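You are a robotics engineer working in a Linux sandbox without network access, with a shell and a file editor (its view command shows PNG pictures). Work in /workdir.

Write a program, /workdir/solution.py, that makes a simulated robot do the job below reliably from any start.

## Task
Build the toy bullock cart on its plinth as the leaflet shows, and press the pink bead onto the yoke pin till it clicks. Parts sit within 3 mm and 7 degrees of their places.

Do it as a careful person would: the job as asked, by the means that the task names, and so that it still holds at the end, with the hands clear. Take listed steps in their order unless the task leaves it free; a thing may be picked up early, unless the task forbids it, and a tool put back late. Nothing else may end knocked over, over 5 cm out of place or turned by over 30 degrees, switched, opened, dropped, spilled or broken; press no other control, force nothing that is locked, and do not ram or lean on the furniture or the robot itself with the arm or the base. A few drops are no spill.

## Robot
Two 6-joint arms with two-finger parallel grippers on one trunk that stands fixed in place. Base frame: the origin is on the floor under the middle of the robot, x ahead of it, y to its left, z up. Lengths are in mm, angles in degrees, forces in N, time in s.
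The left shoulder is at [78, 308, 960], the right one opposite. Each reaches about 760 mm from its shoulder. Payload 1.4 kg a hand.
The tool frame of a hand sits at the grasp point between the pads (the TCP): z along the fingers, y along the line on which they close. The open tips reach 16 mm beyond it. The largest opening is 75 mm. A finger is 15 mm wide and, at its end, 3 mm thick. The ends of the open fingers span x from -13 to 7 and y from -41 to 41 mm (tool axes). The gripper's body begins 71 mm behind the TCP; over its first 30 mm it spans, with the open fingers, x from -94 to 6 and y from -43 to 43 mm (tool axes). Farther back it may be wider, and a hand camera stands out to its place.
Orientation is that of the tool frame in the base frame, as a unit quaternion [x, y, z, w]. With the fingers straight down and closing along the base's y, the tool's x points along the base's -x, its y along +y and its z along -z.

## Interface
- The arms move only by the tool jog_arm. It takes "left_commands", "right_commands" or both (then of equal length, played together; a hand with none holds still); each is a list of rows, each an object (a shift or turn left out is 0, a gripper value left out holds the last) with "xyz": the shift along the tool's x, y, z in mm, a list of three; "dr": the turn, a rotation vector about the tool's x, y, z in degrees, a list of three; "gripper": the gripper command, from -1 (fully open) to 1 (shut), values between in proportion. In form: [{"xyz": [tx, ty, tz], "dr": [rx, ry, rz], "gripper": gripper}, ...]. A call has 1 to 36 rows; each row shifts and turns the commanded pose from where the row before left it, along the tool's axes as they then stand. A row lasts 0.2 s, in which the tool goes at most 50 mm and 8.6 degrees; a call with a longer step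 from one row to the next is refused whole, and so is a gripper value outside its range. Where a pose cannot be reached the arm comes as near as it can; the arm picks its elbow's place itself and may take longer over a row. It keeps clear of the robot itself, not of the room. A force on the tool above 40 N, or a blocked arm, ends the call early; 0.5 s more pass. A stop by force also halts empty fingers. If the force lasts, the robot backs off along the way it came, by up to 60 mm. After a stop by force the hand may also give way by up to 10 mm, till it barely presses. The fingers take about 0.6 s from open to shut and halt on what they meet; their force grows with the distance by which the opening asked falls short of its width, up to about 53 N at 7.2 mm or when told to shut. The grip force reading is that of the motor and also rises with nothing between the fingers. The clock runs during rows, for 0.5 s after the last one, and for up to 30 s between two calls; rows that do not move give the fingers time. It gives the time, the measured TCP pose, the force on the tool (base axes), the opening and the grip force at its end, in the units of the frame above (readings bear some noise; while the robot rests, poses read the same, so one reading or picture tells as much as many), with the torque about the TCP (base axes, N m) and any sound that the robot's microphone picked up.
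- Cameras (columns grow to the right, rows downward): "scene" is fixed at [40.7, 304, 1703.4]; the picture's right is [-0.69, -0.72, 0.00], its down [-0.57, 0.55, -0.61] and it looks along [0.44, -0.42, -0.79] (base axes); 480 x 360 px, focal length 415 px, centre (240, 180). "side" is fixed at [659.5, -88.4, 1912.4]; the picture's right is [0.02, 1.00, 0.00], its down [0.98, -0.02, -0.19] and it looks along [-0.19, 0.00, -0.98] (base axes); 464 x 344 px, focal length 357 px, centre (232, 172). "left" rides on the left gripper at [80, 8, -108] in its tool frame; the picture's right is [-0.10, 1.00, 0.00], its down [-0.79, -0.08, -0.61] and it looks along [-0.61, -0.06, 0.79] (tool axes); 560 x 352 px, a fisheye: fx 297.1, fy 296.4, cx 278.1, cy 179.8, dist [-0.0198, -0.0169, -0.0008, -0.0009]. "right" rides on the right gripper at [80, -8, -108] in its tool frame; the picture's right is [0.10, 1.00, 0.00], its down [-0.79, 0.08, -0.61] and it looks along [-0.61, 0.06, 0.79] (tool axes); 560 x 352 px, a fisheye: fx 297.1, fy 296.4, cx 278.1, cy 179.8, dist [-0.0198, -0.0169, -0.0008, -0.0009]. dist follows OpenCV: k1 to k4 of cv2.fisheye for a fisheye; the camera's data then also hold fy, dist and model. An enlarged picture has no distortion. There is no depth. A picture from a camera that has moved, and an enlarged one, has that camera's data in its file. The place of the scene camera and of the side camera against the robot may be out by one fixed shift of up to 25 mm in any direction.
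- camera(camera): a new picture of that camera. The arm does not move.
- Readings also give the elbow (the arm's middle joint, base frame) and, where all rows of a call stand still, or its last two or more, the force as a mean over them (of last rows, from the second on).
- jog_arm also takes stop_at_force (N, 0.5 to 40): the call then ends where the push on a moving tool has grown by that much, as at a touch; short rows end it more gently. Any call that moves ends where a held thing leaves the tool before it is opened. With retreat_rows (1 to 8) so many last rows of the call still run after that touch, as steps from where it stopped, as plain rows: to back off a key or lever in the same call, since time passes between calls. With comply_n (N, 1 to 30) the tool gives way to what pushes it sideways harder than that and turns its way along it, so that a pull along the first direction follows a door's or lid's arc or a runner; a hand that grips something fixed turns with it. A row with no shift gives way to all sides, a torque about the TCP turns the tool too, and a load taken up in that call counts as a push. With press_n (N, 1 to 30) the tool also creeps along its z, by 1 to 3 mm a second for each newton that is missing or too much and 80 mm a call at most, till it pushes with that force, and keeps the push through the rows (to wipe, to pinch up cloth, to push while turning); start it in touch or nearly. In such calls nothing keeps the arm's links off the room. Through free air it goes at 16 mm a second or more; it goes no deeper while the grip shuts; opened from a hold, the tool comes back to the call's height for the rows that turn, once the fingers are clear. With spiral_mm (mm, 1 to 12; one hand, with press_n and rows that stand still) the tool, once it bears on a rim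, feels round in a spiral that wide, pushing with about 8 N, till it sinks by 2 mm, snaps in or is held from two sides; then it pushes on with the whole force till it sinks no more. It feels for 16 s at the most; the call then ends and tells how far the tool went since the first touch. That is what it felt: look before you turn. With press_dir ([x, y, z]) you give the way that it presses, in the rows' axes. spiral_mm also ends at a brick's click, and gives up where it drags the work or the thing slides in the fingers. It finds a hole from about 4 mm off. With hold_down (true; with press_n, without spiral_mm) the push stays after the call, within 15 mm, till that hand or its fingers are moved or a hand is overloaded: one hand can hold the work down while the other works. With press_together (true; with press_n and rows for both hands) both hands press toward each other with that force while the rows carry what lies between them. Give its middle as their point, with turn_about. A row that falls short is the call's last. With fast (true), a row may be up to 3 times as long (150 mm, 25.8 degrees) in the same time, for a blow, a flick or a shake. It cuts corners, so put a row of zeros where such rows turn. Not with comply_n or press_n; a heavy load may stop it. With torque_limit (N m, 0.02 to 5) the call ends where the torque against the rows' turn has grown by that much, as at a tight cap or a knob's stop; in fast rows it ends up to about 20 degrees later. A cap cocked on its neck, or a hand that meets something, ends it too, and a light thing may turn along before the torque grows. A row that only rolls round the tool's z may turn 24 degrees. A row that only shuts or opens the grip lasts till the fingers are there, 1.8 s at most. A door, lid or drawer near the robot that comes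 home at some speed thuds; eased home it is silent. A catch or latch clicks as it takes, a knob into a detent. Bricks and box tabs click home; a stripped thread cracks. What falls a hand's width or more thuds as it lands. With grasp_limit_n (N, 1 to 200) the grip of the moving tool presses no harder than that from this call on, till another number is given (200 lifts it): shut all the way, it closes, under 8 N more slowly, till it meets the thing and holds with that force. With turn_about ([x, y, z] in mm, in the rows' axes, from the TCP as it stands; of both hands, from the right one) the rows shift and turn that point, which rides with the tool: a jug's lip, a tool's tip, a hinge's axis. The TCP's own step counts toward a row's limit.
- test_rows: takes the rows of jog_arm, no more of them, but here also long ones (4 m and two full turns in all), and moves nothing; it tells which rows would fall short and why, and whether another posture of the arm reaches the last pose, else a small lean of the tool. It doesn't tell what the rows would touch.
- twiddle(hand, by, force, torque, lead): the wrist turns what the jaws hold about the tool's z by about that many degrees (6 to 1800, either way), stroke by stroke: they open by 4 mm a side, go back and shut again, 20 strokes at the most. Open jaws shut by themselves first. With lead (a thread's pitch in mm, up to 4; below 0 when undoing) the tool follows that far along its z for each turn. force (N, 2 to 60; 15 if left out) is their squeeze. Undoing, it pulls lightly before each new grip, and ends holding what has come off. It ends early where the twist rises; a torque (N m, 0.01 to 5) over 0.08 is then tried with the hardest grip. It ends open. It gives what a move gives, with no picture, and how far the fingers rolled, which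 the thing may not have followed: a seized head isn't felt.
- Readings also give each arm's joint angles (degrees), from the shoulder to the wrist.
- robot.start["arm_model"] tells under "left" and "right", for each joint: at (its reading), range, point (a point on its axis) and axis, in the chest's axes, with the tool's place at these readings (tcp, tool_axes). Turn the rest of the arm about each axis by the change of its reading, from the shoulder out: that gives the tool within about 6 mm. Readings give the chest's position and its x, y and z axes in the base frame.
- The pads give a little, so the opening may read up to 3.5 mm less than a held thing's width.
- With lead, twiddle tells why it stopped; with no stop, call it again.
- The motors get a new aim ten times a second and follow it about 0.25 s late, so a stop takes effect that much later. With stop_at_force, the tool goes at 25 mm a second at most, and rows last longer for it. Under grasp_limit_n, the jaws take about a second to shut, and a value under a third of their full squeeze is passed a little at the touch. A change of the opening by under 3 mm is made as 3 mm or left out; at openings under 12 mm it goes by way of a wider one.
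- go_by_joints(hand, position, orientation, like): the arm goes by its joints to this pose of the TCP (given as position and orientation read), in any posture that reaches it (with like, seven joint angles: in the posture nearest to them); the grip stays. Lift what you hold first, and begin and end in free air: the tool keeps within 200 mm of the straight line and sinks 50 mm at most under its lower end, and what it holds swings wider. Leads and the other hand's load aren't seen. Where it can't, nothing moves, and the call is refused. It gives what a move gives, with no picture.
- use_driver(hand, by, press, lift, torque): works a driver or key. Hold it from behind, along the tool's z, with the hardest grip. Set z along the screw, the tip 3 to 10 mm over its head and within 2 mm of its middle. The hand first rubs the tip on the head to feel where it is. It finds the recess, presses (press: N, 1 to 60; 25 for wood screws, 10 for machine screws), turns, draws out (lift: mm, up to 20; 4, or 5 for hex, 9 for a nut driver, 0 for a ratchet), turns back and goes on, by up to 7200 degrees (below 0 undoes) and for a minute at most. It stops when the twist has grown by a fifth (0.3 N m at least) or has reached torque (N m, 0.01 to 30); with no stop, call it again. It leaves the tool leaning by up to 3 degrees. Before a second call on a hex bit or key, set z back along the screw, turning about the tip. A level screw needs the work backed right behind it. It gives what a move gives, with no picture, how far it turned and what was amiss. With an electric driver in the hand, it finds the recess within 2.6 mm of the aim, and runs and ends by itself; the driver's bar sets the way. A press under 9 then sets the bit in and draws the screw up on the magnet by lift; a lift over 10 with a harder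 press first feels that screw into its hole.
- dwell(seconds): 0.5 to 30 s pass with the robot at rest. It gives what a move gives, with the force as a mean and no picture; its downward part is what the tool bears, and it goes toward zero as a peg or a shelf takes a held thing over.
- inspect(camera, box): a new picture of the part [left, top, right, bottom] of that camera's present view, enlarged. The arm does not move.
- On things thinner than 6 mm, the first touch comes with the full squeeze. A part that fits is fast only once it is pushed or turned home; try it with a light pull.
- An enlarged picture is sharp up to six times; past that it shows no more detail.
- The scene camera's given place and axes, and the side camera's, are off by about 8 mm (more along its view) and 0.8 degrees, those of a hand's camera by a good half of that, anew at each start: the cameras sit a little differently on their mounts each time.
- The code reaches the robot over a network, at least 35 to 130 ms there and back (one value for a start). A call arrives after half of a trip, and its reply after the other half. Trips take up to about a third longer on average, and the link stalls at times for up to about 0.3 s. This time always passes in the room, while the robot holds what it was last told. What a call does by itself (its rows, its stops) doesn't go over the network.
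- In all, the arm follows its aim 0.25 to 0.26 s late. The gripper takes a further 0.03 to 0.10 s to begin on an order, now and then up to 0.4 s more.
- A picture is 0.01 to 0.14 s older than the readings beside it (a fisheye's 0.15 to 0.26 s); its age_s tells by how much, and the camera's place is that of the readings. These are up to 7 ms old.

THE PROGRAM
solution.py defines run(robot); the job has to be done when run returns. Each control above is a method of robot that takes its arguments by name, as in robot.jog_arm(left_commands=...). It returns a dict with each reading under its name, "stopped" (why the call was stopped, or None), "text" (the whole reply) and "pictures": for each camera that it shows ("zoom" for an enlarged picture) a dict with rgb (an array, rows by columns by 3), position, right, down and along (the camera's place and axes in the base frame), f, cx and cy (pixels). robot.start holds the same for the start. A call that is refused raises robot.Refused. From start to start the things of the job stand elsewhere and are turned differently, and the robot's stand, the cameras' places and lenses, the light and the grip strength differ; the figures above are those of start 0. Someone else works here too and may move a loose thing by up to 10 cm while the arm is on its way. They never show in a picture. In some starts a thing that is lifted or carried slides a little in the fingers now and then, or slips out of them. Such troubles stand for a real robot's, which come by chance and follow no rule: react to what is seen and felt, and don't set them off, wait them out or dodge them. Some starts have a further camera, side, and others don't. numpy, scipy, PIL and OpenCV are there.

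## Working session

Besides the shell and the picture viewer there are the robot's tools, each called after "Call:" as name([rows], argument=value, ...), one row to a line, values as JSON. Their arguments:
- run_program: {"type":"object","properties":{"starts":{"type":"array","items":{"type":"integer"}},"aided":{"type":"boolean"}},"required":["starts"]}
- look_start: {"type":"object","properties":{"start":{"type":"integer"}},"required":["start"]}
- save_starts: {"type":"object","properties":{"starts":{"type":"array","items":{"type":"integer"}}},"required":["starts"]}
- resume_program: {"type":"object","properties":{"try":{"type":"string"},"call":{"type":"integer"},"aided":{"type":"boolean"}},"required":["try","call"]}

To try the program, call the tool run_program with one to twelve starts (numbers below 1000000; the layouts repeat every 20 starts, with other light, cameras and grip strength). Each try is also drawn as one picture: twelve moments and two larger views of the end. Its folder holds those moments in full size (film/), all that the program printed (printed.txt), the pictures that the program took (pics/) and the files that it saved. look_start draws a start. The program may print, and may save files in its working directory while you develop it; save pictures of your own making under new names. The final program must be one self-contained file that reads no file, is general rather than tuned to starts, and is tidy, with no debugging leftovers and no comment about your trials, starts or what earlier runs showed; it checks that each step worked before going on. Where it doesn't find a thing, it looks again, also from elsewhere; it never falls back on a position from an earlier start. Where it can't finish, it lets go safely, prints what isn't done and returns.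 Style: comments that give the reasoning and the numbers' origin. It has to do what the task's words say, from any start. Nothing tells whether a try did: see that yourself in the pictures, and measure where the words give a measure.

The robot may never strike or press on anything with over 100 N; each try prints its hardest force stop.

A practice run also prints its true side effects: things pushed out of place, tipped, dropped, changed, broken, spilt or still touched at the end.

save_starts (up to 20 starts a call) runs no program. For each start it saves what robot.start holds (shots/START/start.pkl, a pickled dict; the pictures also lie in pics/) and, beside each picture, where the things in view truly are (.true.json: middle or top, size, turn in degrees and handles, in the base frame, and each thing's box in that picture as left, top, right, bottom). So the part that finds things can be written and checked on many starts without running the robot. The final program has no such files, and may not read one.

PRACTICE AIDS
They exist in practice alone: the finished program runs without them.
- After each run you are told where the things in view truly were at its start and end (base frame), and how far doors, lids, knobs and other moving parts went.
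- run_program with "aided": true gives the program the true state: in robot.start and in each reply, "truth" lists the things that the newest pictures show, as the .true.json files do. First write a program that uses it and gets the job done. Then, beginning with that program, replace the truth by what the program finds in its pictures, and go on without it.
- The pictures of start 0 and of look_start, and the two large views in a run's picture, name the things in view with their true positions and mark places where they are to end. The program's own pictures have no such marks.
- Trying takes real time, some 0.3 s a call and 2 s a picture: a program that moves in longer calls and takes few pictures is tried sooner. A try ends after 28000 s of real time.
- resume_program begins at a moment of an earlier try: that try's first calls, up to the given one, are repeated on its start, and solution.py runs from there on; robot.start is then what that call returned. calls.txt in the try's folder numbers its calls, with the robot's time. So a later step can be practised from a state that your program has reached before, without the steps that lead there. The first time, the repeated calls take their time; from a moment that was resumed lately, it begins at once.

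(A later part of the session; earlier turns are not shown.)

```bash
cd /workdir && cat src/c_sight.py
```

```text
# ---------------------------------------------------------------- belief: where things are, and how sure that is

class Node:
    """A frame that hangs on a parent frame. Its uncertain numbers are a slice of the belief's state."""

    def __init__(self, belief, name, shape=None, size=6):
        self.belief, self.name, self.shape = belief, name, shape
        self.parent, self.local = None, np.eye(4)
        self.slots = slice(len(belief.spread), len(belief.spread) + size)
        belief.spread = np.pad(belief.spread, (0, size))
        belief.nodes.append(self)

    def pose(self):
        return self.local if self.parent is None else self.parent.pose() @ self.local

    def middle(self):
        return carry(self.pose(), self.shape.middle)

    def rides_on(self, other):
        return self is other or (self.parent is not None and self.parent.rides_on(other))

    def motion(self):
        """How each number of the state turns and shifts this frame (about the base frame's origin)."""
        motion = np.zeros((6, len(self.belief.spread))) if self.parent is None else self.parent.motion()
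        if self.slots.stop > self.slots.start:
            motion[:, self.slots] += adjoint(self.pose())
        return motion

    def correct(self, step):
        self.local = self.local @ small_pose(step)

    def put(self, parent, local, degrees, mm):
        """Forgets all that was known: the frame now stands at that pose on the parent, give or take so much."""
        self.parent, self.local = parent, local
        self.belief.spread[self.slots], self.belief.spread[:, self.slots] = 0, 0
        self.loosen(degrees, mm)

    def loosen(self, degrees, mm, about=None):
        """Allows for a chance turn and shift: one figure each, or three along the parent's axes."""
        if about is None:
            about = np.zeros(3) if self.shape is None else self.shape.middle
        axes = adjoint(frame(self.local[:3, :3].T, about)) * np.r_[np.ones(3) * degrees * DEG, np.ones(3) * mm]
        self.belief.spread[self.slots, self.slots] += axes @ axes.T

    def hand_over(self, parent):
        """Hangs the frame on another parent where it stands; what is known of its pose is kept."""
        pose, change = self.pose(), np.eye(len(self.belief.spread))
        motion = self.motion() - (0 if parent is None else parent.motion())
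        change[self.slots] = adjoint(inverse(pose)) @ motion
        self.belief.spread = change @ self.belief.spread @ change.T
        self.parent, self.local = parent, pose if parent is None else inverse(parent.pose()) @ pose

    def motion_against(self, other, point):
        """As motion, but relative to another frame and about a point."""
        return adjoint(shift(-point)) @ (self.motion() - (0 if other is None else other.motion()))

    def doubt(self, other, point):
        """The covariance of one of its points relative to another frame."""
        motion = self.motion_against(other, point)[3:]
        return motion @ self.belief.spread @ motion.T


def opponent(colours):
    """Logarithmic brightness, red against green and yellow against blue. Differences ignore a colour cast."""
    return np.log(colours + 12) @ np.array([[1 / 3, 1, 0.5], [1 / 3, -1, 0.5], [1 / 3, 0, -1]], np.float32)


PAINT_TABLE = np.array(list(PAINTS.values()), np.float32)
PAINT_COLOUR = opponent(PAINT_TABLE[:, :3])


class Picture:
    """An enlarged picture; those have no distortion."""

    def __init__(self, data, camera, blur=0.8):
        self.camera, self.focal, self.centre = camera, data['f'], np.array([data['cx'], data['cy']]) - 0.5
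        self.rgb = cv2.GaussianBlur(data['rgb'].astype(np.float32), (0, 0), blur)
        self.size = np.array(self.rgb.shape[1::-1])

    def reduced(self, size):
        if size == 1:
            return self
        small = cv2.resize(self.rgb, None, fx=1 / size, fy=1 / size, interpolation=cv2.INTER_AREA)
        cx, cy = (self.centre + 0.5) / size
        return Picture({'rgb': small, 'f': self.focal / size, 'cx': cx, 'cy': cy}, self.camera, 0.5)

    def project(self, points):
        """Pixels and depths of points."""
        seen = carry(inverse(self.camera.pose()), points)
        return seen[..., :2] / np.maximum(seen[..., 2:], 1) * self.focal + self.centre, seen[..., 2]

    def rays(self, pixels):
        return unit(np.c_[(pixels - self.centre) / self.focal, np.ones(len(pixels))]) @ self.camera.pose()[:3, :3].T

    def level_points(self, pixels, height):
        """Where the rays through these pixels come down to that height."""
        eye, rays = self.camera.pose()[:3, 3], self.rays(pixels)
        return eye + rays * (height - eye[2]) / np.minimum(rays[:, 2:], -0.05)

    def holds(self, pixels, margin=0):
        return np.all((pixels >= margin) & (pixels <= self.size - 1 - margin), -1)

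    def may_show(self, thing):
        pixel, depth = self.project(thing.middle())
        reach = thing.shape.reach
        return depth > -reach and (depth < 1.5 * reach or self.holds(pixel, -1.5 * self.focal * reach / depth))


def sample(image, pixels):
    pixels = pixels.astype(np.float32)
    return cv2.remap(image, pixels[..., 0], pixels[..., 1], cv2.INTER_LINEAR, borderMode=cv2.BORDER_REPLICATE)


class Edges:
    """The edge points of one thing that should show in a picture, with the paints on their two sides."""

    REACH = 9       # pixels searched on either side

    def __init__(self, picture, thing, stage, number, count):
        self.picture, self.thing, self.middle = picture, thing, thing.middle()
        pose, camera = thing.pose(), picture.camera.pose()
        eye = camera[:3, 3]
        points, tangents, shows, lengths = thing.shape.outline(carry(inverse(pose), eye))
        index = np.flatnonzero(shows)
        points = carry(pose, points[index])
        pixels, depths = picture.project(points)
        runs = picture.project(points + 0.1 * tangents[index] @ pose[:3, :3].T)[0] - pixels
        lengths = 10 * np.linalg.norm(runs, axis=1) * lengths[index] * (picture.holds(pixels, 4) & (depths > 30))
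        keep = thing.shape.lots[index] < lengths / max(3, lengths.sum() / count)
        index, points, pixels, depths = index[keep], points[keep], pixels[keep], depths[keep]
        normals = unit(runs[keep][:, ::-1] * [1, -1])

        # One ray through each point tells whether it is hidden, one on either side what lies there.
        hits = stage.cast(picture.rays(np.vstack([pixels, pixels - 1.3 * normals, pixels + 1.3 * normals])))
        distance, owner, paint, facing = (hit.reshape(3, len(points), *hit.shape[1:]) for hit in hits)
        behind = distance - np.linalg.norm(points - eye, axis=1)
        slack = 1 + 8 * depths / picture.focal
        own = (owner[1:] == number) & (abs(behind[1:]) < 2.5 * slack)
        differs = (paint[1] != paint[2]) | (dot(facing[1], facing[2]) < np.cos(28 * DEG)) | (own[0] != own[1])
        keep = (behind[0] > -0.6) & own.any(0) & differs & np.all(own | (behind[1:] > -slack), 0)
        self.index, self.points, self.pixels, self.normals = index[keep], points[keep], pixels[keep], normals[keep]
        self.paints, self.scale = paint[1:, keep], picture.focal / depths[keep]
        self.outward = (own[0] * 1.0 - own[1])[keep]

        # How each point moves in the picture, and along its normal, as the thing turns about its middle and shifts.
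        slope = np.dstack([np.tile(np.eye(2), (len(self), 1, 1)), (picture.centre - self.pixels) / picture.focal])
        slope = slope * self.scale[:, None, None] @ camera[:3, :3].T
        self.flow = np.dstack([np.cross((self.points - self.middle)[:, None], slope), slope])
        self.rows = (self.normals[..., None] * self.flow).sum(1)
        self.jump = PAINT_COLOUR[self.paints[1]] - PAINT_COLOUR[self.paints[0]]
        self.vary = np.sqrt((PAINT_TABLE[self.paints, 3:] ** 2).sum(0))
        self.plain = (self.paints[0] == self.paints[1])      # a mere crease may not show at all
        self.vary[self.plain] = 0.5, 0.15
        self.worth = np.where(self.plain, 0.25, 1.0)

    def __len__(self):
        return len(self.points)

    def likeness(self, jumps):
        """From 0 to 1: how like the expected edge these changes of colour are (points, candidates, 3)."""
        hue, expected = jumps[..., 1:], self.jump[:, None, 1:]
        # Glare and shade wash hues out, so a good part of the expected change of hue is enough.
        share = np.clip(dot(hue, expected) / (dot(expected, expected) + 1e-6), 0.45, 1.1)
        miss = hue - share[..., None] * expected
        odd = dot(miss, miss) / self.vary[:, 1:] ** 2 + ((jumps[..., 0] - 0.8 * self.jump[:, :1]) / self.vary[:, :1]) ** 2
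        strength = jumps[..., 0] ** 2 + 2 * dot(hue, hue)
        faint = 0.004 + 0.03 * (self.jump[:, :1] ** 2 + 2 * dot(expected, expected)) * (self.paints.min(0) > 0)[:, None]
        return strength / (strength + faint) / (1 + odd / 6) ** 3

    def measure(self):
        """Finds, along each normal, the places where the colour changes fastest."""
        offsets = np.arange(-self.REACH - 2, self.REACH + 3)
        line = self.pixels[:, None] + offsets[:, None] * self.normals[:, None]
        sideways = (self.normals[:, ::-1] * [1.2, -1.2])[:, None]
        colours = sum(sample(self.picture.rgb, line + k * sideways) for k in (-1, 0, 1)) / 3
        change = colours[:, 2:] - colours[:, :-2]
        grey = change.mean(-1, keepdims=True)
        change = np.linalg.norm(grey + 1.5 * (change - grey), axis=-1)
        before, here, after = change[:, :-2], change[:, 1:-1], change[:, 2:]
        peak = (here > before) & (here >= after) & self.picture.holds(line[:, 2:-2], 2)
        self.places = offsets[2:-2] + peak * 0.5 * (after - before) / np.maximum(2 * here - before - after, 1e-6)
        colours = opponent(colours)
        self.weights = peak * self.likeness(colours[:, 4:] - colours[:, :-4])

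    def evidence(self, move, blur):
        """What the edges found near the places expected after that move say, as information matrix and vector."""
        miss = self.places - (self.rows @ move)[:, None]
        chances = self.weights * np.exp(-0.5 * (miss / blur) ** 2)
        total = chances.sum(1)
        self.found, self.trust = dot(chances, self.places) / (total + 1e-9), total / (total + 0.08)
        self.support = self.trust @ self.worth / self.worth.sum()
        # The model's own faults don't average out, so many points count for no more than forty.
        weights = self.trust * np.sqrt(self.worth) / (0.25 * blur ** 2 + (0.12 * self.scale) ** 2) * min(1, 40 / len(self))
        return self.weigh(weights, self.found)

    def weigh(self, weights, offsets):
        # Blur makes an outline look a little too fat or too thin; that mustn't be taken for nearness.
        rows = np.c_[self.rows, self.outward]
        matrix, vector = rows.T * weights @ rows, rows.T * weights @ offsets
        tie = matrix[:6, 6] / (matrix[6, 6] + 1 / 0.5 ** 2)
        return matrix[:6, :6] - np.outer(tie, matrix[6, :6]), vector[:6] - tie * vector[6]

    def agreement(self, colours, moves, step):
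        """How much of the outline meets edges in a blurred picture, for each set of moves (points, sets, 2)."""
        pixels, across = self.pixels[:, None] + moves, (0.7 * step + 1) * self.normals[:, None]
        scores = self.likeness(sample(colours, pixels + across) - sample(colours, pixels - across))
        return self.worth @ np.where(self.picture.holds(pixels), scores, 0.15)


class Belief:
    """One Kalman filter over the poses of all things, hands and cameras, fed with the edges in pictures."""

    def __init__(self):
        self.nodes, self.spread = [], np.zeros((0, 0))
        self.scenery = []       # all that has a shape and a known place

    def correct(self, step):
        for node in self.nodes:
            if step[node.slots].any():
                node.correct(step[node.slots])

    def remember(self):
        return [(node, dict(vars(node))) for node in self.nodes], self.spread.copy(), list(self.scenery)

    def restore(self, memory):
        for node, state in memory[0]:
            vars(node).update(state)
        self.spread, self.scenery = memory[1].copy(), list(memory[2])

    def edges(self, picture, things, count):
        shown = [thing for thing in self.scenery if picture.may_show(thing)]
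        stage = Stage([(thing.shape, thing.pose()) for thing in shown], picture.camera.pose()[:3, 3])
        edges = [Edges(picture, thing, stage, shown.index(thing), count) for thing in things if thing in shown]
        return [e for e in edges if e.worth.sum() >= 8]

    def track(self, picture, things):
        """Corrects the belief by a picture. Returns, for each thing that should show, the share of its edges found."""
        moved = self.rough_fit(picture, things)
        moved, self.spread, edges = self.fit(picture, things, self.spread, moved,
                                             [(3.5, 3, 2.5, 2), (2.5, 1.8, 1.4), (1.5, 1.2, 1.2)], 350)
        picture.edges = edges
        return {e.thing: e.support for e in edges}

    def fit(self, picture, things, spread, moved, rounds, count):
        """An iterated Kalman update, begun that far from the prior. Each round finds the edges anew and then
        narrows down on them. Returns the whole step made in the state, the new covariance and the edges."""
        for blurs in rounds:
            edges = self.edges(picture, things, count)
            if not edges:
                self.correct(-moved)
                return 0 * moved, spread, []
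            for e in edges:
                e.measure()
            motion = np.vstack([e.thing.motion_against(picture.camera, e.middle) for e in edges])
            reach = spread @ motion.T
            doubt, start, move = motion @ reach, -motion @ moved, np.zeros(len(motion))
            for blur in blurs:
                matrix, vector = np.zeros_like(doubt), np.zeros_like(move)
                for k, e in enumerate(edges):
                    own = slice(6 * k, 6 * k + 6)
                    evidence = e.evidence(move[own], blur)
                    if e.support > 0.4:
                        matrix[own, own], vector[own] = evidence
                gain = np.linalg.inv(np.eye(len(move)) + matrix @ doubt)
                pull = gain @ (vector - matrix @ start)
                move = start + doubt @ pull
            self.correct(reach @ pull - moved)
            moved = reach @ pull
        spread = spread - reach @ gain @ matrix @ reach.T
        return moved, (spread + spread.T) / 2, edges

    def rough_fit(self, picture, things):
        """Brings the outlines to within a few pixels. Returns the step made in the state.

        Each thing in turn, the plainest first, is slid over the picture as far as its doubt allows, with all
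        that would have to move along. The best few places are tried out in a reduced picture."""
        moved, spread, done = np.zeros(len(self.spread)), self.spread, set()
        edges = self.edges(picture, things, 100)
        while any(e.thing not in done for e in edges):
            leader = max((e for e in edges if e.thing not in done), key=lambda e: e.worth.sum() * np.ptp(e.pixels, axis=0).min())
            done.add(leader.thing)
            motions = {e: e.thing.motion_against(picture.camera, e.middle) for e in edges}
            slide = leader.flow.mean(0) @ motions[leader]
            doubt = slide @ spread @ slide.T
            if np.trace(doubt) < 3.5 ** 2:
                continue
            radius = min(3.5 * np.sqrt(np.linalg.eigvalsh(doubt)[-1]) + 3, 250)
            step = np.clip(radius / 11, 1.5, max(1.5, np.ptp(leader.pixels, axis=0).max() / 20, radius / 25))
            shifts = step * (np.argwhere(np.ones((2 * int(radius / step) + 1,) * 2)) - int(radius / step))
            doubt += np.eye(2) * (step / 2) ** 2
            far = dot(shifts @ np.linalg.inv(doubt), shifts)
            shifts, far = shifts[far < 14], far[far < 14]
            states = spread @ slide.T @ np.linalg.inv(doubt)
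            group = []
            for e in edges:
                own = e.flow.mean(0) @ motions[e]
                if e is leader or np.trace(own @ states @ doubt @ (own @ states).T) > 0.75 * np.trace(own @ spread @ own.T):
                    group.append(e)
            colours = opponent(cv2.GaussianBlur(picture.rgb, (0, 0), 0.45 * step))
            scores = sum(e.agreement(colours, np.swapaxes(e.flow @ (motions[e] @ states) @ shifts.T, 1, 2), step) for e in group)
            scores = scores / sum(e.worth.sum() for e in group) - 0.003 * far
            usual, top, tries = np.median(scores), scores.max(), []
            group, sizes = [e.thing for e in group], [size for size in (4, 2) if step > 1.5 * size] + [1]
            while len(tries) < 3 and scores.max() >= top - 0.35 * (top - usual):
                best = np.argmax(scores)
                scores[np.linalg.norm(shifts - shifts[best], axis=1) < 3.5 * step] = -1
                tried = states @ shifts[best]
                self.correct(tried)
                for size in sizes:
                    tried, after, found = self.fit(picture.reduced(size), group, spread, tried, [(4, 3, 2.5, 2, 1.5)], 120)
                support = sum(e.support * e.worth.sum() for e in found) / (sum(e.worth.sum() for e in found) + 3)
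                tries.append((support - 0.003 * far[best], tried, after))
                self.correct(-tried)
            support, tried, after = max(tries, key=lambda one: one[0])
            if support > 0.4:
                self.correct(tried)
                moved, spread = moved + tried, after
                edges = self.edges(picture, things, 100)
        return moved
```

```bash
cd /workdir && cat src/d_search.py src/e_world.py
```

```text
# ---------------------------------------------------------------- finding a thing whose place is unknown

class Odds:
    """For each pixel and paint: the log odds that it shows this paint and not what is known to be there."""

    CELL = 4        # the known things are drawn with one ray for so many pixels each way

    def __init__(self, picture, known):
        self.picture, self.eye = picture, picture.camera.pose()[:3, 3]
        colours = opponent(picture.rgb)
        # Each paint may be seen in plain light, in shadow or in glare.
        self.chances = np.dstack([self.chance(colours, paint, 0, 1) + 0.4 * self.chance(colours, paint, -0.6, 0.9)
                                  + 0.1 * self.chance(colours, paint, 0.45, 0.55) for paint in range(len(PAINTS))])
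        count = -(-picture.size // self.CELL)
        cells = np.stack(np.meshgrid(*[np.arange(n) for n in count]), -1).reshape(-1, 2)
        self.rays = picture.rays((cells + 0.5) * self.CELL - 0.5).reshape(*count[::-1], 3)
        self.depth, self.paint = np.full(count[::-1], 1e5), np.zeros(count[::-1], int)
        self.add(known)

    @staticmethod
    def chance(colours, paint, lighter, strength):
        usual, (light, hue) = PAINT_COLOUR[paint], 0.8 * PAINT_TABLE[paint, 3:]
        # Glare and shade change how strong a hue is far more than which hue it is.
        way, across = (unit(usual[1:]), 0.04 + 0.2 * hue) if np.linalg.norm(usual[1:]) > 0.1 else (X[:2], hue)
        axes = np.array([[1 / light, 0, 0], [0, *way / hue], [0, -way[1] / across, way[0] / across]], np.float32)
        miss = (colours - np.float32([usual[0] + lighter, *strength * usual[1:]])) @ axes.T
        return 1 / np.float32(light * hue * across) / (1 + dot(miss, miss) / 7) ** 5

    def add(self, things):
        """Takes in more known things."""
        for thing in things:
            reach = np.arcsin(min(1, thing.shape.reach / np.linalg.norm(thing.middle() - self.eye)))
            cells = np.nonzero(angle_between(self.rays, thing.middle() - self.eye) < (reach if reach < 1.5 else np.pi))
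            depth, _, paint, _ = Stage([(thing.shape, thing.pose())], self.eye).cast(self.rays[cells])
            self.paint[cells] = np.where(depth < self.depth[cells], paint, self.paint[cells])
            self.depth[cells] = np.minimum(depth, self.depth[cells])
        shares = np.eye(len(PAINTS), dtype=np.float32)[self.paint]
        shares = np.minimum(1, 4 * cv2.GaussianBlur(shares, (0, 0), 0.8))
        shares = cv2.resize(shares, None, fx=self.CELL, fy=self.CELL)[:self.picture.size[1], :self.picture.size[0]]
        # Anything may show in the room around and on the printed leaflet, so a match counts for little there.
        dull = np.where(np.isin(list(PAINTS), ('blue', 'pink', 'red', 'orange')), 0.3, 1).astype(np.float32)
        most = 3 - 2.8 * np.maximum(dull * shares[..., [PAINT_NUMBER['unknown']]], shares[..., [PAINT_NUMBER['paper']]])
        shares += 0.3 * np.isin(list(PAINTS), ('unknown', 'table'))
        self.odds = np.clip(np.log(self.chances / (shares * self.chances).max(-1, keepdims=True)), -1.5, most)
        self.blurred = {}

    def maps(self, blur):
        blur = 2.0 ** np.round(np.log2(max(blur, 0.5)))
        if blur not in self.blurred:
            self.blurred[blur] = cv2.blur(self.odds, (2 * int(1.3 * blur) + 1,) * 2)
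        return self.blurred[blur]

    def seeds(self, shape, allowed, count):
        """Points on the rays through the likeliest patches of the shape's paints."""
        height = TABLE_TOP + 4 + np.ptp(shape.points, axis=0).min() / 2
        points = self.eye + self.rays * (height - self.eye[2]) / np.minimum(self.rays[..., 2:], -0.05)
        usable = allowed(points)
        if not usable.any():
            return []
        shares = np.bincount(np.concatenate([shape.face(way)[1] for way in (100, 150, 190)]), minlength=len(PAINTS)) / 300
        odds = cv2.resize(self.odds[..., shares > 0.08].max(-1), points.shape[1::-1], interpolation=cv2.INTER_AREA)
        scale = self.picture.focal / np.median(self.picture.project(points[usable])[1]) / self.CELL
        odds = np.where(usable, cv2.GaussianBlur(odds, (0, 0), max(0.5, 0.22 * shape.reach * scale)), -9)
        seeds = []
        while len(seeds) < count and odds.max() > 0.05:
            seeds.append(points[np.unravel_index(np.argmax(odds), odds.shape)])
            odds[np.linalg.norm(points - seeds[-1], axis=-1) < 0.8 * shape.reach + 6] = -9
        return seeds

    def score(self, shape, poses, blur):
        """The odds summed over the area (mm²) that the shape would cover in each pose; blur is in mm."""
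        toward = carry(inverse(poses), self.eye[None])[:, 0] - shape.middle
        ways, which = np.unique(np.argmax(toward @ SPREAD_OUT.T, 1), return_inverse=True)
        points, paints, areas = (np.array(part)[which] for part in zip(*map(shape.face, ways)))
        points = carry(poses, points)
        pixels, depths = self.picture.project(points)
        inside = self.picture.holds(pixels)
        column, row = np.moveaxis(np.where(inside[..., None], pixels + 0.5, 0).astype(int), -1, 0)
        shows = inside & (np.linalg.norm(points - self.eye, axis=-1) < self.depth[row // self.CELL, column // self.CELL] + 8)
        return areas * np.mean(shows * self.maps(blur * self.picture.focal / np.mean(depths))[row, column, paints], 1)

    def best_poses(self, shape, turns, seed, settle, count):
        """The best few distinct poses near a seed, among those turns and small changes of them, with their scores."""
        def placed(turns, middles):
            return settle(shift(middles) @ turns @ shift(-shape.middle))

        step, random = 0.16 * shape.reach + 0.8, np.random.default_rng(0)
        grid = np.array([(x, y, 0) for x in range(-3, 4) for y in range(-3, 4) if x * x + y * y < 11]) * step
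        # Standing and lying poses differ in height; each is moved along the line of sight to the seed.
        heights = carry(placed(turns, seed), shape.middle[None])[:, 0, 2:]
        middles = self.eye + (seed - self.eye) * (heights - self.eye[2]) / (seed[2] - self.eye[2])
        poses = placed(turns[:, None], middles[:, None] + grid)
        scores = self.score(shape, poses.reshape(-1, 4, 4), step / 2).reshape(len(turns), -1)
        poses = poses[np.arange(len(turns)), scores.argmax(1)][np.argsort(-scores.max(1))[:16]]
        for size in (0.6, 0.4, 0.25, 0.15):
            changes = random.normal(size=(len(poses), 24, 3)) * size * (np.arange(24) > 0)[:, None]
            tried = placed(turn(Z, 14 * DEG * changes[..., 2]) @ frame(poses[:, None, :3, :3]),
                           carry(poses, shape.middle[None]) + step * changes * (1, 1, 0))
            scores = self.score(shape, tried.reshape(-1, 4, 4), step * size / 2).reshape(len(poses), -1)
            poses = tried[np.arange(len(poses)), scores.argmax(1)]
        best = []
        for score, pose in sorted(zip(scores.max(1), poses), key=lambda one: -one[0]):
            if len(best) < count and all(np.linalg.norm(carry(pose, shape.extremes) - carry(other, shape.extremes), axis=1).mean()
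                                         > 0.3 * shape.reach for _, other in best):
                best.append((score, pose))
        return best


# ---------------------------------------------------------------- the things of the job

class Kind:
    """A shape with the ways in which it comes to rest, each as its own direction that then points up (it may be put
    down in the first few, the steady ones), its number of equal positions about z, and where it can be pinched."""

    ROUND = 24

    def __init__(self, shape, rests, steady=1, folds=1, pinches=(), yaws=np.arange(0, 360, 15), flips=(0,)):
        self.shape, self.pinches, self.grasps, self.round = shape, pinches, None, folds == self.ROUND
        self.copies = np.vstack([turn(Z, np.arange(folds) * 2 * np.pi / folds) @ turn(X, flip * DEG) for flip in flips])
        rests = [inverse(along(up)) if abs(unit(up)[2]) < 1 else turn(X, np.arccos(up[2])) for up in rests]
        turns = [turn(Z, DEG * yaws[:1 if self.round and abs(rest[2, 2]) > 0.999 else None]) @ rest for rest in rests]
        self.turns, self.steady_turns = np.vstack(turns), np.vstack([some[::2] for some in turns[:steady]])


def lying(degrees):
    """The upward direction of a turned part that lies with its top end raised by that angle."""
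    return np.cos(degrees * DEG), 0, np.sin(degrees * DEG)


def pinches_round(axis, point, across, cost=0.0):
    """Pinches (point, line of closing, cost) all round a turned stretch."""
    return [(point, turn(axis, angle * DEG)[:3, :3] @ across, cost) for angle in range(0, 180, 15)]


def bar_pinches(places, height):
    """A bar is best held by two faces; if the arm can't reach so, two opposite edges will do."""
    return [((x, 0, height / 2), (0, np.cos(angle * DEG), np.sin(angle * DEG)), cost + extra) for x, cost in places
            for angle, extra in ((0, 0), (90, 0), (20, 5), (-20, 5), (32, 5), (-32, 5))]


def make_kinds():
    askew, bar, endless = np.arange(-18, 19, 6), [Z, Y, -Y, -Z], Kind.ROUND

    def turned(shape, rests, steady, *heights):
        return Kind(shape, rests, steady, endless, [((0, 0, z), Y, cost) for z, cost in heights])

    return {
        'leaflet': Kind(leaflet_shape(), [Z], yaws=askew),
        'left tray': Kind(left_tray_shape(), [Z], yaws=askew),
        'right tray': Kind(right_tray_shape(), [Z], yaws=askew),
        'plinth': Kind(plinth_shape(), [Z], 1, 1, pinches_round(Z, (BED_X + PEG_X, 0, 61), Y), np.arange(0, 360, 10)),
        'bullock': Kind(bullock_shape(), [Z, Y, -Y, (-0.79, 0, 0.62)], 3, 1,
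                        [pinch for x in (-12, -3, 8) for pinch in pinches_round(X, (x, 0, BACK), Y)]),
        'bed': Kind(bed_shape(), [(-0.09, 0, 1), Z, -Z], 1, 1, [((x, 0, DECK / 2), Y, 0) for x in (-20, 20)]
                    + [pinch for y in (-46, 46) for pinch in pinches_round(Y, (0, y, AXLE_Z), X, 3)]),
        'wheel': Kind(wheel_shape(), [lying(80), lying(-80), X], 2, endless, [((37, 0, 0), Z, 0)], flips=(0, 180)),
        'linchpin': turned(linchpin_shape(), [lying(0), Z, -Z, lying(22)], 1, (9, 0)),
        'driver': turned(driver_shape(), [lying(0), Z, -Z], 1, (57.5, 0.3), (31, 0), (9, 0.5)),
        'churn': turned(churn_shape(), [lying(-8), Z, -Z, lying(28)], 1, (42.5, 0), (14.5, 0.3)),
        'red stake': turned(stake_shape('red'), [lying(0), Z], 1, (34, 0), (22, 0.2)),
        'yellow stake': turned(stake_shape('yellow'), [lying(0), Z], 1, (34, 0), (22, 0.2)),
        'rail': Kind(rail_shape(), bar, 3, 2, bar_pinches([(0, 0), (14, 0.5)], 8)),
        'yoke': Kind(yoke_shape(), bar, 3, 2, bar_pinches([(17, 0), (22, 0.5)], 6.7)),
        'bead': turned(bead_shape(), [lying(0), Z], 2, (9.5, 0)),
    }


class Thing(Node):
    def __init__(self, world, name):
        self.kind = world.kinds[name]
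        super().__init__(world, name, self.kind.shape)
        self.homes = []         # (tray, pose on it): where such a part is kept
        self.checked = True     # false while its pose is only a guess from afar


class World(Belief):
    """All things on the table, and how they are found in pictures."""

    SURE = 0.5      # outlines that fit have 0.6 to 0.9 of their edges found, false ones under 0.4

    def __init__(self):
        super().__init__()
        self.kinds, self.hands = make_kinds(), []
        self.table = Node(self, 'table')
        self.leaflet, self.left_tray, self.right_tray, self.plinth = (
            Thing(self, name) for name in ('leaflet', 'left tray', 'right tray', 'plinth'))

        left, right, across = self.left_tray, self.right_tray, turn(Z, -90 * DEG)
        self.parts = []
        for name, tray, pose in (
                [('bed', left, shift(BED_AT) @ across)]
                + [('wheel', left, shift(place) @ along(X)) for place in WHEELS_AT]
                + [('red stake' if 0 < k < 5 else 'yellow stake', right, shift(place)) for k, place in enumerate(STAKES_AT)]
                + [('rail', right, shift(place) @ across) for place in RAILS_AT] + [('yoke', right, shift(YOKE_AT) @ across)]):
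            self.parts.append(Thing(self, name))
            self.parts[-1].homes = [(tray, pose)]
        self.racked, self.plinth_place = list(self.parts), np.eye(4)
        for name, tray, holes in (('bullock', None, []), ('bullock', None, []), ('driver', right, RIGHT_HOLES),
                                  ('churn', right, RIGHT_HOLES), ('bead', None, []), ('linchpin', left, LEFT_HOLES),
                                  ('linchpin', left, LEFT_HOLES)):
            self.parts.append(Thing(self, name))
            self.parts[-1].homes = [(tray, shift(*hole, 0)) for hole in holes]

    def named(self, name):
        return [part for part in self.parts if part.name == name]

    def forget(self, thing):
        self.scenery = [other for other in self.scenery if not other.rides_on(thing)]

    def ground(self, points):
        """The height of what lies under the points: table, tray or plinth."""
        height = np.full(points.shape[:-1], float(TABLE_TOP))
        for slab, half, top in ((self.left_tray, TRAY_HALF, TRAY_HEIGHT), (self.right_tray, TRAY_HALF, TRAY_HEIGHT),
                                (self.plinth, PLINTH_HALF, SLAB)):
            if slab in self.scenery:
                height[np.all(abs(carry(inverse(slab.pose()), points)[..., :2]) < half, -1)] = TABLE_TOP + top
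        return height

    def settle(self, shape, poses):
        """The poses, raised or lowered till the shape just touches the ground."""
        points = carry(poses, shape.extremes)
        ground = TABLE_TOP if shape.reach > 140 else self.ground(points)
        return shift((ground - points[..., 2]).max(-1)[..., None] * Z) @ poses

    def on_table(self, points, margin=0):
        """Whether the points lie over the table, at least that far from its edges."""
        low, high = self.table.shape.points.min(0) + margin, self.table.shape.points.max(0) - margin
        points = carry(inverse(self.table.pose()), points)
        return np.all(((points > low) & (points < high))[..., :2], -1)

    def see_table(self, pictures):
        """Takes the rectangle round all large blue patches before the robot for the table; its near edge sets the direction."""
        points = []
        for picture in pictures:
            hue = opponent(picture.reduced(2).rgb)[..., 1:]
            blue = cv2.morphologyEx(np.uint8(np.all((hue < (-0.05, -0.07)) & (hue > -0.5), -1)), cv2.MORPH_OPEN, np.ones((5, 5)))
            _, labels, sizes, _ = cv2.connectedComponentsWithStats(blue)
            for label in np.flatnonzero(sizes[1:, 4] > 0.02 * blue.size):
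                patch = picture.level_points(2 * np.argwhere(labels == label + 1)[:, ::-1] + 0.5, TABLE_TOP)
                if np.mean(np.all(abs(patch[:, :2] - (600, 0)) < (250, 500), 1)) > 0.1:
                    points.append(patch)
        points = np.vstack(points)
        points = points[(abs(points[:, 0] - 550) < 350) & (abs(points[:, 1]) < 900)]
        poses = shift(0, -50, TABLE_TOP) @ turn(Z, np.arange(-10, 10, 0.5) * DEG)
        points = carry(inverse(poses), points[ConvexHull(points[:, :2]).vertices])
        best = np.argmax(points[..., 0].min(1))
        (near, right, _), left = points[best].min(0), points[best, :, 1].max()
        self.table.shape = Shape([box('table', (near, near + 900), (right, left), (-1, 0))], 50, 100)
        self.place(self.table, None, poses[best], 0, 0)

    def place(self, thing, parent, local, degrees, mm):
        """Enters a thing as found there; a tray comes with what is racked on it."""
        thing.put(parent, local, degrees, mm)
        self.forget(thing)
        self.scenery.append(thing)
        for part in self.racked:
            if part.homes[0][0] is thing:
                self.place(part, *part.homes[0], 1.5, np.array([1.2, 1.2, 0.4]))

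    def try_out(self, thing, odds, parent, local):
        """Enters a thing at a guessed pose and fits it to the picture. Returns the share of its edges found."""
        picture, large = odds.picture, thing.shape.reach > 140
        if parent is not None:
            self.place(thing, parent, local, 2, np.array([0.5, 0.5, 0.3]))
        elif large:
            self.place(thing, None, local, np.array([0.1, 0.1, 8]), np.array([40, 40, 0.1]))
        else:
            # Near the edge of a tray it may well lean on that edge.
            uneven = np.ptp(self.ground(thing.shape.reach * SPREAD_OUT + carry(local, thing.shape.middle))) > 0
            self.place(thing, None, local, np.array([14, 14, 20] if uneven else [4, 4, 20]), np.array([25, 25, 5 if uneven else 1.2]))
        group = [other for other in self.scenery if other.rides_on(thing)]
        pixels = thing.shape.reach * picture.focal / picture.project(thing.middle())[1]
        moved = np.zeros(len(self.spread))
        for size in [size for size in (4, 2) if pixels > 25 * size]:
            moved = self.fit(picture.reduced(size), group, self.spread, moved, [(4, 3, 2.5, 2), (2.5, 2, 1.5)], 150)[0]
        _, self.spread, edges = self.fit(picture, group, self.spread, moved, [(3, 2.5, 2), (2, 1.5, 1.2)], 250)
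        return sum(e.support * e.worth.sum() for e in edges) / (sum(e.worth.sum() for e in edges) + 2)

    def find(self, thing, all_odds, allowed):
        """Seeks a thing in these pictures, at the allowed points, and enters it if it is there."""
        shape, guesses = thing.shape, []
        for odds in all_odds:
            for seed in odds.seeds(shape, allowed, 2 if shape.reach > 140 else 5):
                guesses += [(score, odds, None, pose) for score, pose in odds.best_poses(
                    shape, thing.kind.turns, seed, lambda poses: self.settle(shape, poses), 3)]
            guesses += [(1.2 * odds.score(shape, (tray.pose() @ pose)[None], 1)[0], odds, tray, pose) for tray, pose in thing.homes
                        if tray in self.scenery and allowed((tray.pose() @ pose)[:3, 3])]
        before, best = self.remember(), (0, None)
        for score, odds, parent, local in sorted(guesses, key=lambda guess: -guess[0])[:6]:
            if score > best[0]:
                support = self.try_out(thing, odds, parent, local)
                merit = odds.score(shape, thing.pose()[None], 0.5)[0] * support ** 3
                DEBUG.append((thing.name, score, support, merit, thing.middle()))
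                if support > 0.8 * self.SURE and merit > max(best[0], 0.06 * np.median([shape.face(way)[2] for way in (50, 100, 150)])):
                    best = merit, self.remember()
                self.restore(before)
        if best[0] > 0:
            self.restore(best[1])
            for odds in all_odds:
                odds.add([other for other in self.scenery if other.rides_on(thing)])
        return best[0] > 0


DEBUG = []
```

```bash
cd /workdir && cat src/f_arm.py
```

```text
# ---------------------------------------------------------------- the arms
# Joints: heading, shoulder, elbow, wrist pitch, wrist yaw, roll. The lengths are those of the robot's arm model.

UPPER_ARM, FOREARM, WRIST, TOOL = (0, 0, 264), (-60, 0, 245), (0, 0, 74), (44, 0, 166.3)
JOINT_AXES, LINKS = (Z, Y, Y, Y, -X, Z), ((20, 0, 0), UPPER_ARM, FOREARM, WRIST, (0, 0, 0), TOOL)
# The stops, less a margin. With the elbow straighter than this the hand sways for seconds, unseen by the readings.
LOWEST, HIGHEST = np.array([-120, -60, 36, -85, -80, -115]) * DEG, np.array([120, 110, 165, 85, 80, 115]) * DEG
# Friction makes a joint stop this far short of its command after a sudden step, and after a steady move (measured).
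BAND, LAG = np.array([[0.26, 1.2, 0.8, 0.7, 0.6, 0.5], [0.27, 1.2, 0.95, 1.1, 0.62, 0.55]]) * DEG
TICK = 0.1 * DEG        # joints are read in such steps
OPEN = 75


def link_poses(side, joints):
    """The frames at the shoulder, elbow, wrist pitch, wrist centre (twice) and TCP."""
    pose, poses = shift(60, 300 * side, 960), []
    for axis, link, angle in zip(JOINT_AXES, LINKS, np.moveaxis(joints, -1, 0)):
        pose = pose @ turn(axis, angle) @ shift(link)
        poses.append(pose)
    return poses


def joints_for(side, poses):
    """The joint angles that give these TCP poses, with the elbow up; NaN beyond the arm's reach."""
    x, y, z = np.moveaxis(poses[..., :3, :3], (-1, -2), (0, 1))
    wrist = TOOL[0] * -x + TOOL[2] * -z + np.moveaxis(poses[..., :3, 3] - (60, 300 * side, 960), -1, 0)
    heading = np.arctan2(wrist[1], wrist[0])
    cos, sin = np.cos(heading), np.sin(heading)
    pitch = np.arctan2(cos * z[0] + sin * z[1], z[2]) % (2 * np.pi)
    yaw = np.arcsin(np.clip(cos * z[1] - sin * z[0], -1, 1))
    roll = np.arctan2(cos * x[1] - sin * x[0], cos * y[1] - sin * y[0])
    out = np.hypot(wrist[0], wrist[1]) - LINKS[0][0] - WRIST[2] * np.sin(pitch)
    up, upper, fore = wrist[2] - WRIST[2] * np.cos(pitch), UPPER_ARM[2], np.linalg.norm(FOREARM)
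    bend = (out ** 2 + up ** 2 - upper ** 2 - fore ** 2) / (2 * upper * fore)
    bend = np.arccos(np.where(abs(bend) < 1, bend, np.nan))
    shoulder = np.arctan2(out, up) - np.arctan2(fore * np.sin(bend), upper + fore * np.cos(bend))
    elbow = bend - np.arctan2(FOREARM[0], FOREARM[2])
    return np.stack([heading, shoulder, elbow, pitch - shoulder - elbow, yaw, roll], -1)


def strain(joints):
    """The cost of a posture: 0 well within the joints' ranges, rising toward their ends, infinite beyond."""
    room = np.minimum(joints - LOWEST, HIGHEST - joints) / DEG
    cost = np.sum(np.clip(1 - room / (10, 10, 22, 12, 20, 14), 0, 1) ** 2, -1)
    return np.where(np.all(room > 0, -1), 4 * cost, np.inf)


def camera_pose(data):
    axes = np.c_[data['right'], data['down'], data['along']]
    return frame(Rotation.from_matrix(axes).as_matrix(), data['position'])


class Camera(Node):
    """A camera; its given place is off by a little that stays the same throughout."""

    def __init__(self, world, robot, name, hand=None):
        super().__init__(world, name)
        self.robot, self.hand, self.lens = robot, hand, robot.start['pictures'][name]
        self.mount = camera_pose(self.lens) if hand is None else inverse(hand.reading) @ camera_pose(self.lens)
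        self.put(hand, self.mount, *((0.8, 16) if hand is None else (0.5, 3.5)))

    def zoom(self, points):
        """An enlarged picture that holds these points, as far as they are in view."""
        lens, size = self.lens, np.array(self.lens['rgb'].shape[1::-1])
        seen = carry(inverse(self.pose()), points)
        off_axis = np.minimum(angle_between(seen, Z), 80 * DEG)[:, None]
        pixels = (lens['cx'], lens['cy']) + lens['f'] * unit(seen[:, :2]) * (off_axis if 'dist' in lens else np.tan(off_axis))
        low, high = np.clip(pixels.min(0), 0, size), np.clip(pixels.max(0), 0, size)
        half = np.maximum((high - low) / 2, size / 12)          # it is sharp up to six times
        middle = np.clip((low + high) / 2, half, size - half)
        data = self.robot.inspect(camera=self.name, box=[int(v) for v in (*middle - half, *middle + half)])['pictures']['zoom']
        return Picture(data, self)


class Hand(Node):
    """An arm. Its node is the true tool frame: the reading, turned and shifted about the TCP (in base axes) by an
    error of which one part lasts and one part wanders as the arm moves."""

    LASTING, WANDERING = np.repeat([3.5 * DEG, 6], 3), np.repeat([1.1 * DEG, 3.5], 3)
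    SETTLE = 2      # rows of rest after a move; before that the hand still swings and pictures lag

    def __init__(self, world, robot, name):
        super().__init__(world, name, size=12)
        self.robot, self.side, self.held = robot, 1 if name == 'left' else -1, None
        self.errors, self.reading = np.zeros(12), None
        world.spread[self.slots, self.slots] = np.diag(np.r_[self.LASTING, self.WANDERING] ** 2)
        self.fingers = [Node(world, 'finger', finger_shape(side), 0) for side in (1, -1)]
        palm = Node(world, 'palm', palm_shape(), 0)
        self.limbs = [Node(world, 'limb', Shape([rod('unknown', -np.array(link), (0, 0, 0), 50)], 30, 30), 0) for link in LINKS[1:4]]
        for node in self.fingers + [palm]:
            node.parent = self
        self.body = self.fingers + [palm] + self.limbs
        world.scenery += self.body
        world.hands.append(self)
        self.take_in(robot.start)
        self.camera = Camera(world, robot, name, self)
        self.aim, self.aim_known, self.band, self.lag = self.joints.copy(), np.zeros(6, bool), BAND.copy(), LAG.copy()

    def motion(self):
        motion = np.zeros((6, len(self.belief.spread)))
        motion[:, self.slots] = np.tile(adjoint(shift(self.local[:3, 3])), 2)
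        return motion

    def correct(self, step):
        self.errors = self.errors + step
        self.local = self.true_pose(self.reading)

    def true_pose(self, reading, sign=1):
        """The true pose at a reading, or with sign -1 the reading at a true pose."""
        error = sign * (self.errors[:6] + self.errors[6:])
        return frame(turn(error[:3])[:3, :3] @ reading[..., :3, :3], reading[..., :3, 3] + error[3:])

    def joints_for(self, poses):
        return joints_for(self.side, self.true_pose(poses, -1))

    def read(self, reading):
        """Takes a new reading of the pose. The wandering error is renewed over some 200 mm of travel."""
        if self.reading is not None:
            step = inverse(self.reading) @ reading
            self.wander(np.linalg.norm(step[:3, 3]) + 200 * np.linalg.norm(rotvec(step)))
        self.reading, self.local = reading, self.true_pose(reading)

    def wander(self, travel):
        keep, slots, spread = np.exp(-travel / 200), slice(self.slots.start + 6, self.slots.stop), self.belief.spread
        spread[slots] *= keep
        spread[:, slots] *= keep
        spread[slots, slots] += np.diag(self.WANDERING ** 2 * (1 - keep ** 2))
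        self.errors = self.errors * np.repeat([1, keep], 6)

    def take_in(self, reply):
        """Takes the pose from the joints' readings; the reading of the pose itself has more noise."""
        heading, shoulder, _, elbow, pitch, yaw, roll = np.array(reply[self.name + '_joint angles']) * DEG
        self.joints = np.array([-self.side * heading, shoulder, elbow, pitch, self.side * (yaw - 90 * DEG), -self.side * roll])
        self.read(link_poses(self.side, self.joints)[-1])
        self.width, self.force = reply[self.name + '_grip_width'], np.array(reply[self.name + '_ft_force'])
        for finger, side in zip(self.fingers, (1, -1)):
            finger.local = shift(0, side * self.width / 2, 0)
        for limb, pose in zip(self.limbs, link_poses(self.side, self.joints)[1:]):
            limb.local = pose

    def rows(self, aims, pace):
        """Rows that take the command through these postures, straight in the joints."""
        joints = [self.aim]
        for aim in aims:
            for count in itertools.count(1):
                poses = link_poses(self.side, np.linspace(joints[-1], aim, count + 1))[-1]
                moves = inverse(poses[:-1]) @ poses[1:]
                size = max(np.linalg.norm(moves[:, :3, 3], axis=1).max() / 48, np.linalg.norm(rotvec(moves), axis=1).max() / (8.4 * DEG))
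                if size < pace:
                    break
            joints += list(np.linspace(joints[-1], aim, count + 1)[1:])
        poses = link_poses(self.side, np.array(joints))[-1]
        moves = inverse(poses[:-1]) @ poses[1:]
        return [{'xyz': xyz, 'dr': dr} for xyz, dr in zip(moves[:, :3, 3].tolist(), (rotvec(moves) / DEG).tolist())]

    def send(self, rows, **options):
        """Plays rows; tells why they were stopped, if they were."""
        for first in range(0, len(rows), 36):
            self.reply = self.robot.jog_arm(**{self.name + '_commands': rows[first:first + 36]}, **options)
            for hand in self.belief.hands:      # an arm at rest creeps, too
                hand.take_in(self.reply)
            if self.reply['stopped'] or 'press_n' in options:       # the robot has set the command by itself
                self.aim, self.aim_known = self.joints.copy(), np.zeros(6, bool)
                return self.reply['stopped']

    def follow(self, path, pace=1.0, opening=None, free=True):
        """Goes through these postures. Each joint's command leads by what friction takes in its direction, and by
        nothing where it is to stand; at a slow pace that lead is taken up first, so that the joints start together."""
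        aims, last, far = [self.aim], self.joints, np.sum(abs(np.diff([self.joints, *path], axis=0))) > 15 * DEG
        for joints in path:
            change = joints - last
            ways = np.sign(change) * (abs(change) > TICK)
            if pace < 1 and np.any(abs(last + 0.9 * ways * self.band - aims[-1]) > 0.6 * self.band):
                aims.append(last + 0.9 * ways * self.band)
            aims.append(joints + ways * self.lag)
            last = joints
        rows = self.rows(aims[1:], pace) + [{} for _ in range(self.SETTLE if far else 1)]
        if opening is not None:
            rows[0]['gripper'] = 1 - 2 * opening / OPEN
        self.aim = aims[-1]
        stopped = self.send(rows)
        if free and not stopped:
            self.learn_friction(self.lag, LAG, ways * (abs(change) > 3 * TICK), last - self.joints, 0.25)
        return stopped

    def learn_friction(self, band, usual, ways, miss, gain):
        """A joint that falls short has its command elsewhere than reckoned, or a wider band."""
        self.aim = self.aim - abs(ways) * np.where(self.aim_known, gain, 0.8) * miss
        band[:] = np.clip(band + 0.3 * gain * self.aim_known * ways * miss, 0.7 * usual, 1.6 * usual)
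        self.aim_known |= ways != 0

    def nudge(self, change):
        """Turns some joints a little while friction holds the rest. From rest a joint jumps by half a degree at least,
        so smaller turns are made by a pulse of one row: the drive passes on 0.6 of that, and the joint makes 0.7 of
        what lies beyond its band."""
        start, ways, small = self.joints, np.sign(change), abs(change) < 0.65 * DEG
        change = np.where(small, change, change - 0.15 * DEG * ways)        # going too far would cost more
        lead = np.where(small, (change / 0.7 + ways * self.band) / 0.6, change + ways * self.band)
        aims = [start + lead, start + ~small * lead, start + ~small * change]
        if np.any(abs(self.aim - start) > 0.5 * self.band):
            aims.insert(0, start)
        rows = self.rows(aims, 1)
        self.aim = aims[-1]
        self.send(rows)
        miss = start + change - self.joints + 0.5 * TICK * ways * (self.joints == start)
        self.learn_friction(self.band, BAND, ways, miss / np.where(small, 0.7, 1), np.where(small, 0.45, 0.25))

    def line(self, start, end):
        """Postures along the straight line between two true poses."""
        count = int(np.linalg.norm(end[:3, 3] - start[:3, 3]) / 30) + 1
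        shares = np.arange(1, count + 1) / count
        path = self.joints_for(shift(np.outer(shares, end[:3, 3] - start[:3, 3])) @ start @ turn(rotvec(inverse(start) @ end), shares))
        # Planning keeps a margin that may be used up here.
        if not np.all((path > LOWEST - np.array([3, 3, 10, 3, 6, 3]) * DEG) & (path < HIGHEST + 3 * DEG)):
            raise Trouble(f'the {self.name} arm does not reach')
        return list(path)

    def slide(self, *poses, pace=0.6, **options):
        """Goes to true poses in straight lines."""
        stopped = self.follow(sum(map(self.line, (self.pose(), *poses), poses), []), pace, **options)
        if stopped:
            raise Trouble(f'the {self.name} hand was stopped: {stopped}')

    def rates(self, points):
        """How points that ride on the tool move as each joint turns (joints, points, 3)."""
        places = carry(self.true_pose(link_poses(self.side, self.joints + 1e-4 * np.eye(7, 6))[-1]), points)
        return (places[:6] - places[6]) / 1e-4

    def leader(self, points, way):
        """The joint that moves these points most nearly along that line, and by how much for each radian."""
        rates = self.rates(points).mean(1)
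        joint = np.argmax(abs(unit(rates[:5]) @ way))
        return joint, rates[joint] @ way

    def fewest_turns(self, points, miss, tolerance, way=None):
        """The change of joints that makes up for the miss of these points best, counting the scatter and the tilt that
        each joint brings. If a way is given, the joint that leads along it is free, and only the miss across it counts."""
        rates, free = self.rates(points), [] if way is None else [self.leader(points, way)[0]]
        if way is not None:
            rates, miss = (v - ((v - v.mean(-2, keepdims=True)) @ way)[..., None] * way for v in (rates, miss))
        scatter = (TICK * np.array([3, 1.5, 1.5, 1, 1, 1])) ** 2 * dot(rates, rates).mean(1) + 0.02      # J1 also has play
        best = (np.inf, None)
        for count in range(4):
            for joints in itertools.combinations([joint for joint in range(6) if joint not in free], count):
                joints, change = list(joints), np.zeros(6)
                change[joints + free] = np.linalg.lstsq(rates[joints + free].reshape(-1, miss.size).T, miss.ravel(), 1e-6)[0]
                left = np.linalg.norm(miss - np.tensordot(change, rates, 1), axis=1).max()
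                if count == 0 and left < tolerance:
                    return change, True
                tilt = np.linalg.norm([change[0], change[1:4].sum(), change[4], 0.4 * change[5]]) / DEG
                cost = (left / tolerance) ** 2 + 0.12 * (scatter[joints].sum() + tilt ** 2) / tolerance ** 2
                if count and cost < best[0]:
                    best = cost, change
        return best[1], False

    def trim(self, points, targets, tolerance, way=None, gap=0):
        """Brings points that ride on the tool to their targets, step by step and with as few joints as will do,
        while friction holds the others. With a way (outward), they stop about that gap short of the targets, where
        one joint alone can take them on: its path is then free of scatter. Returns how far they were moved."""
        start = carry(self.pose(), points)
        for _ in range(9):
            change, done = self.fewest_turns(points, targets - carry(self.pose(), points), tolerance, way)
            if way is not None:
                joint, rate = self.leader(points, way)
                change[joint] += gap / rate
                change[joint] *= not -gap < change[joint] * rate < 0.55 * gap
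                done = done and change[joint] == 0
            log('      trim', (targets - carry(self.pose(), points)).round(1).tolist(), (change / DEG).round(2), done)
            if done:
                break
            self.nudge(change * (abs(change) > 0.3 * TICK))
        return np.linalg.norm(carry(self.pose(), points) - start, axis=1).max()

    def grip(self, opening):
        """Opens or shuts the fingers, once the command is back at the joints so that the arm no longer pushes."""
        rows, self.aim = self.rows([self.joints], 1), self.joints.copy()
        self.send(rows + [{'gripper': 1 - 2 * opening / OPEN}, {}])

    def press(self, way, force, seconds, **options):
        """Lets the robot push along a line."""
        return self.send([{}] * int(seconds / 0.2), press_n=force, press_dir=(way @ self.pose()[:3, :3]).tolist(), **options)
```

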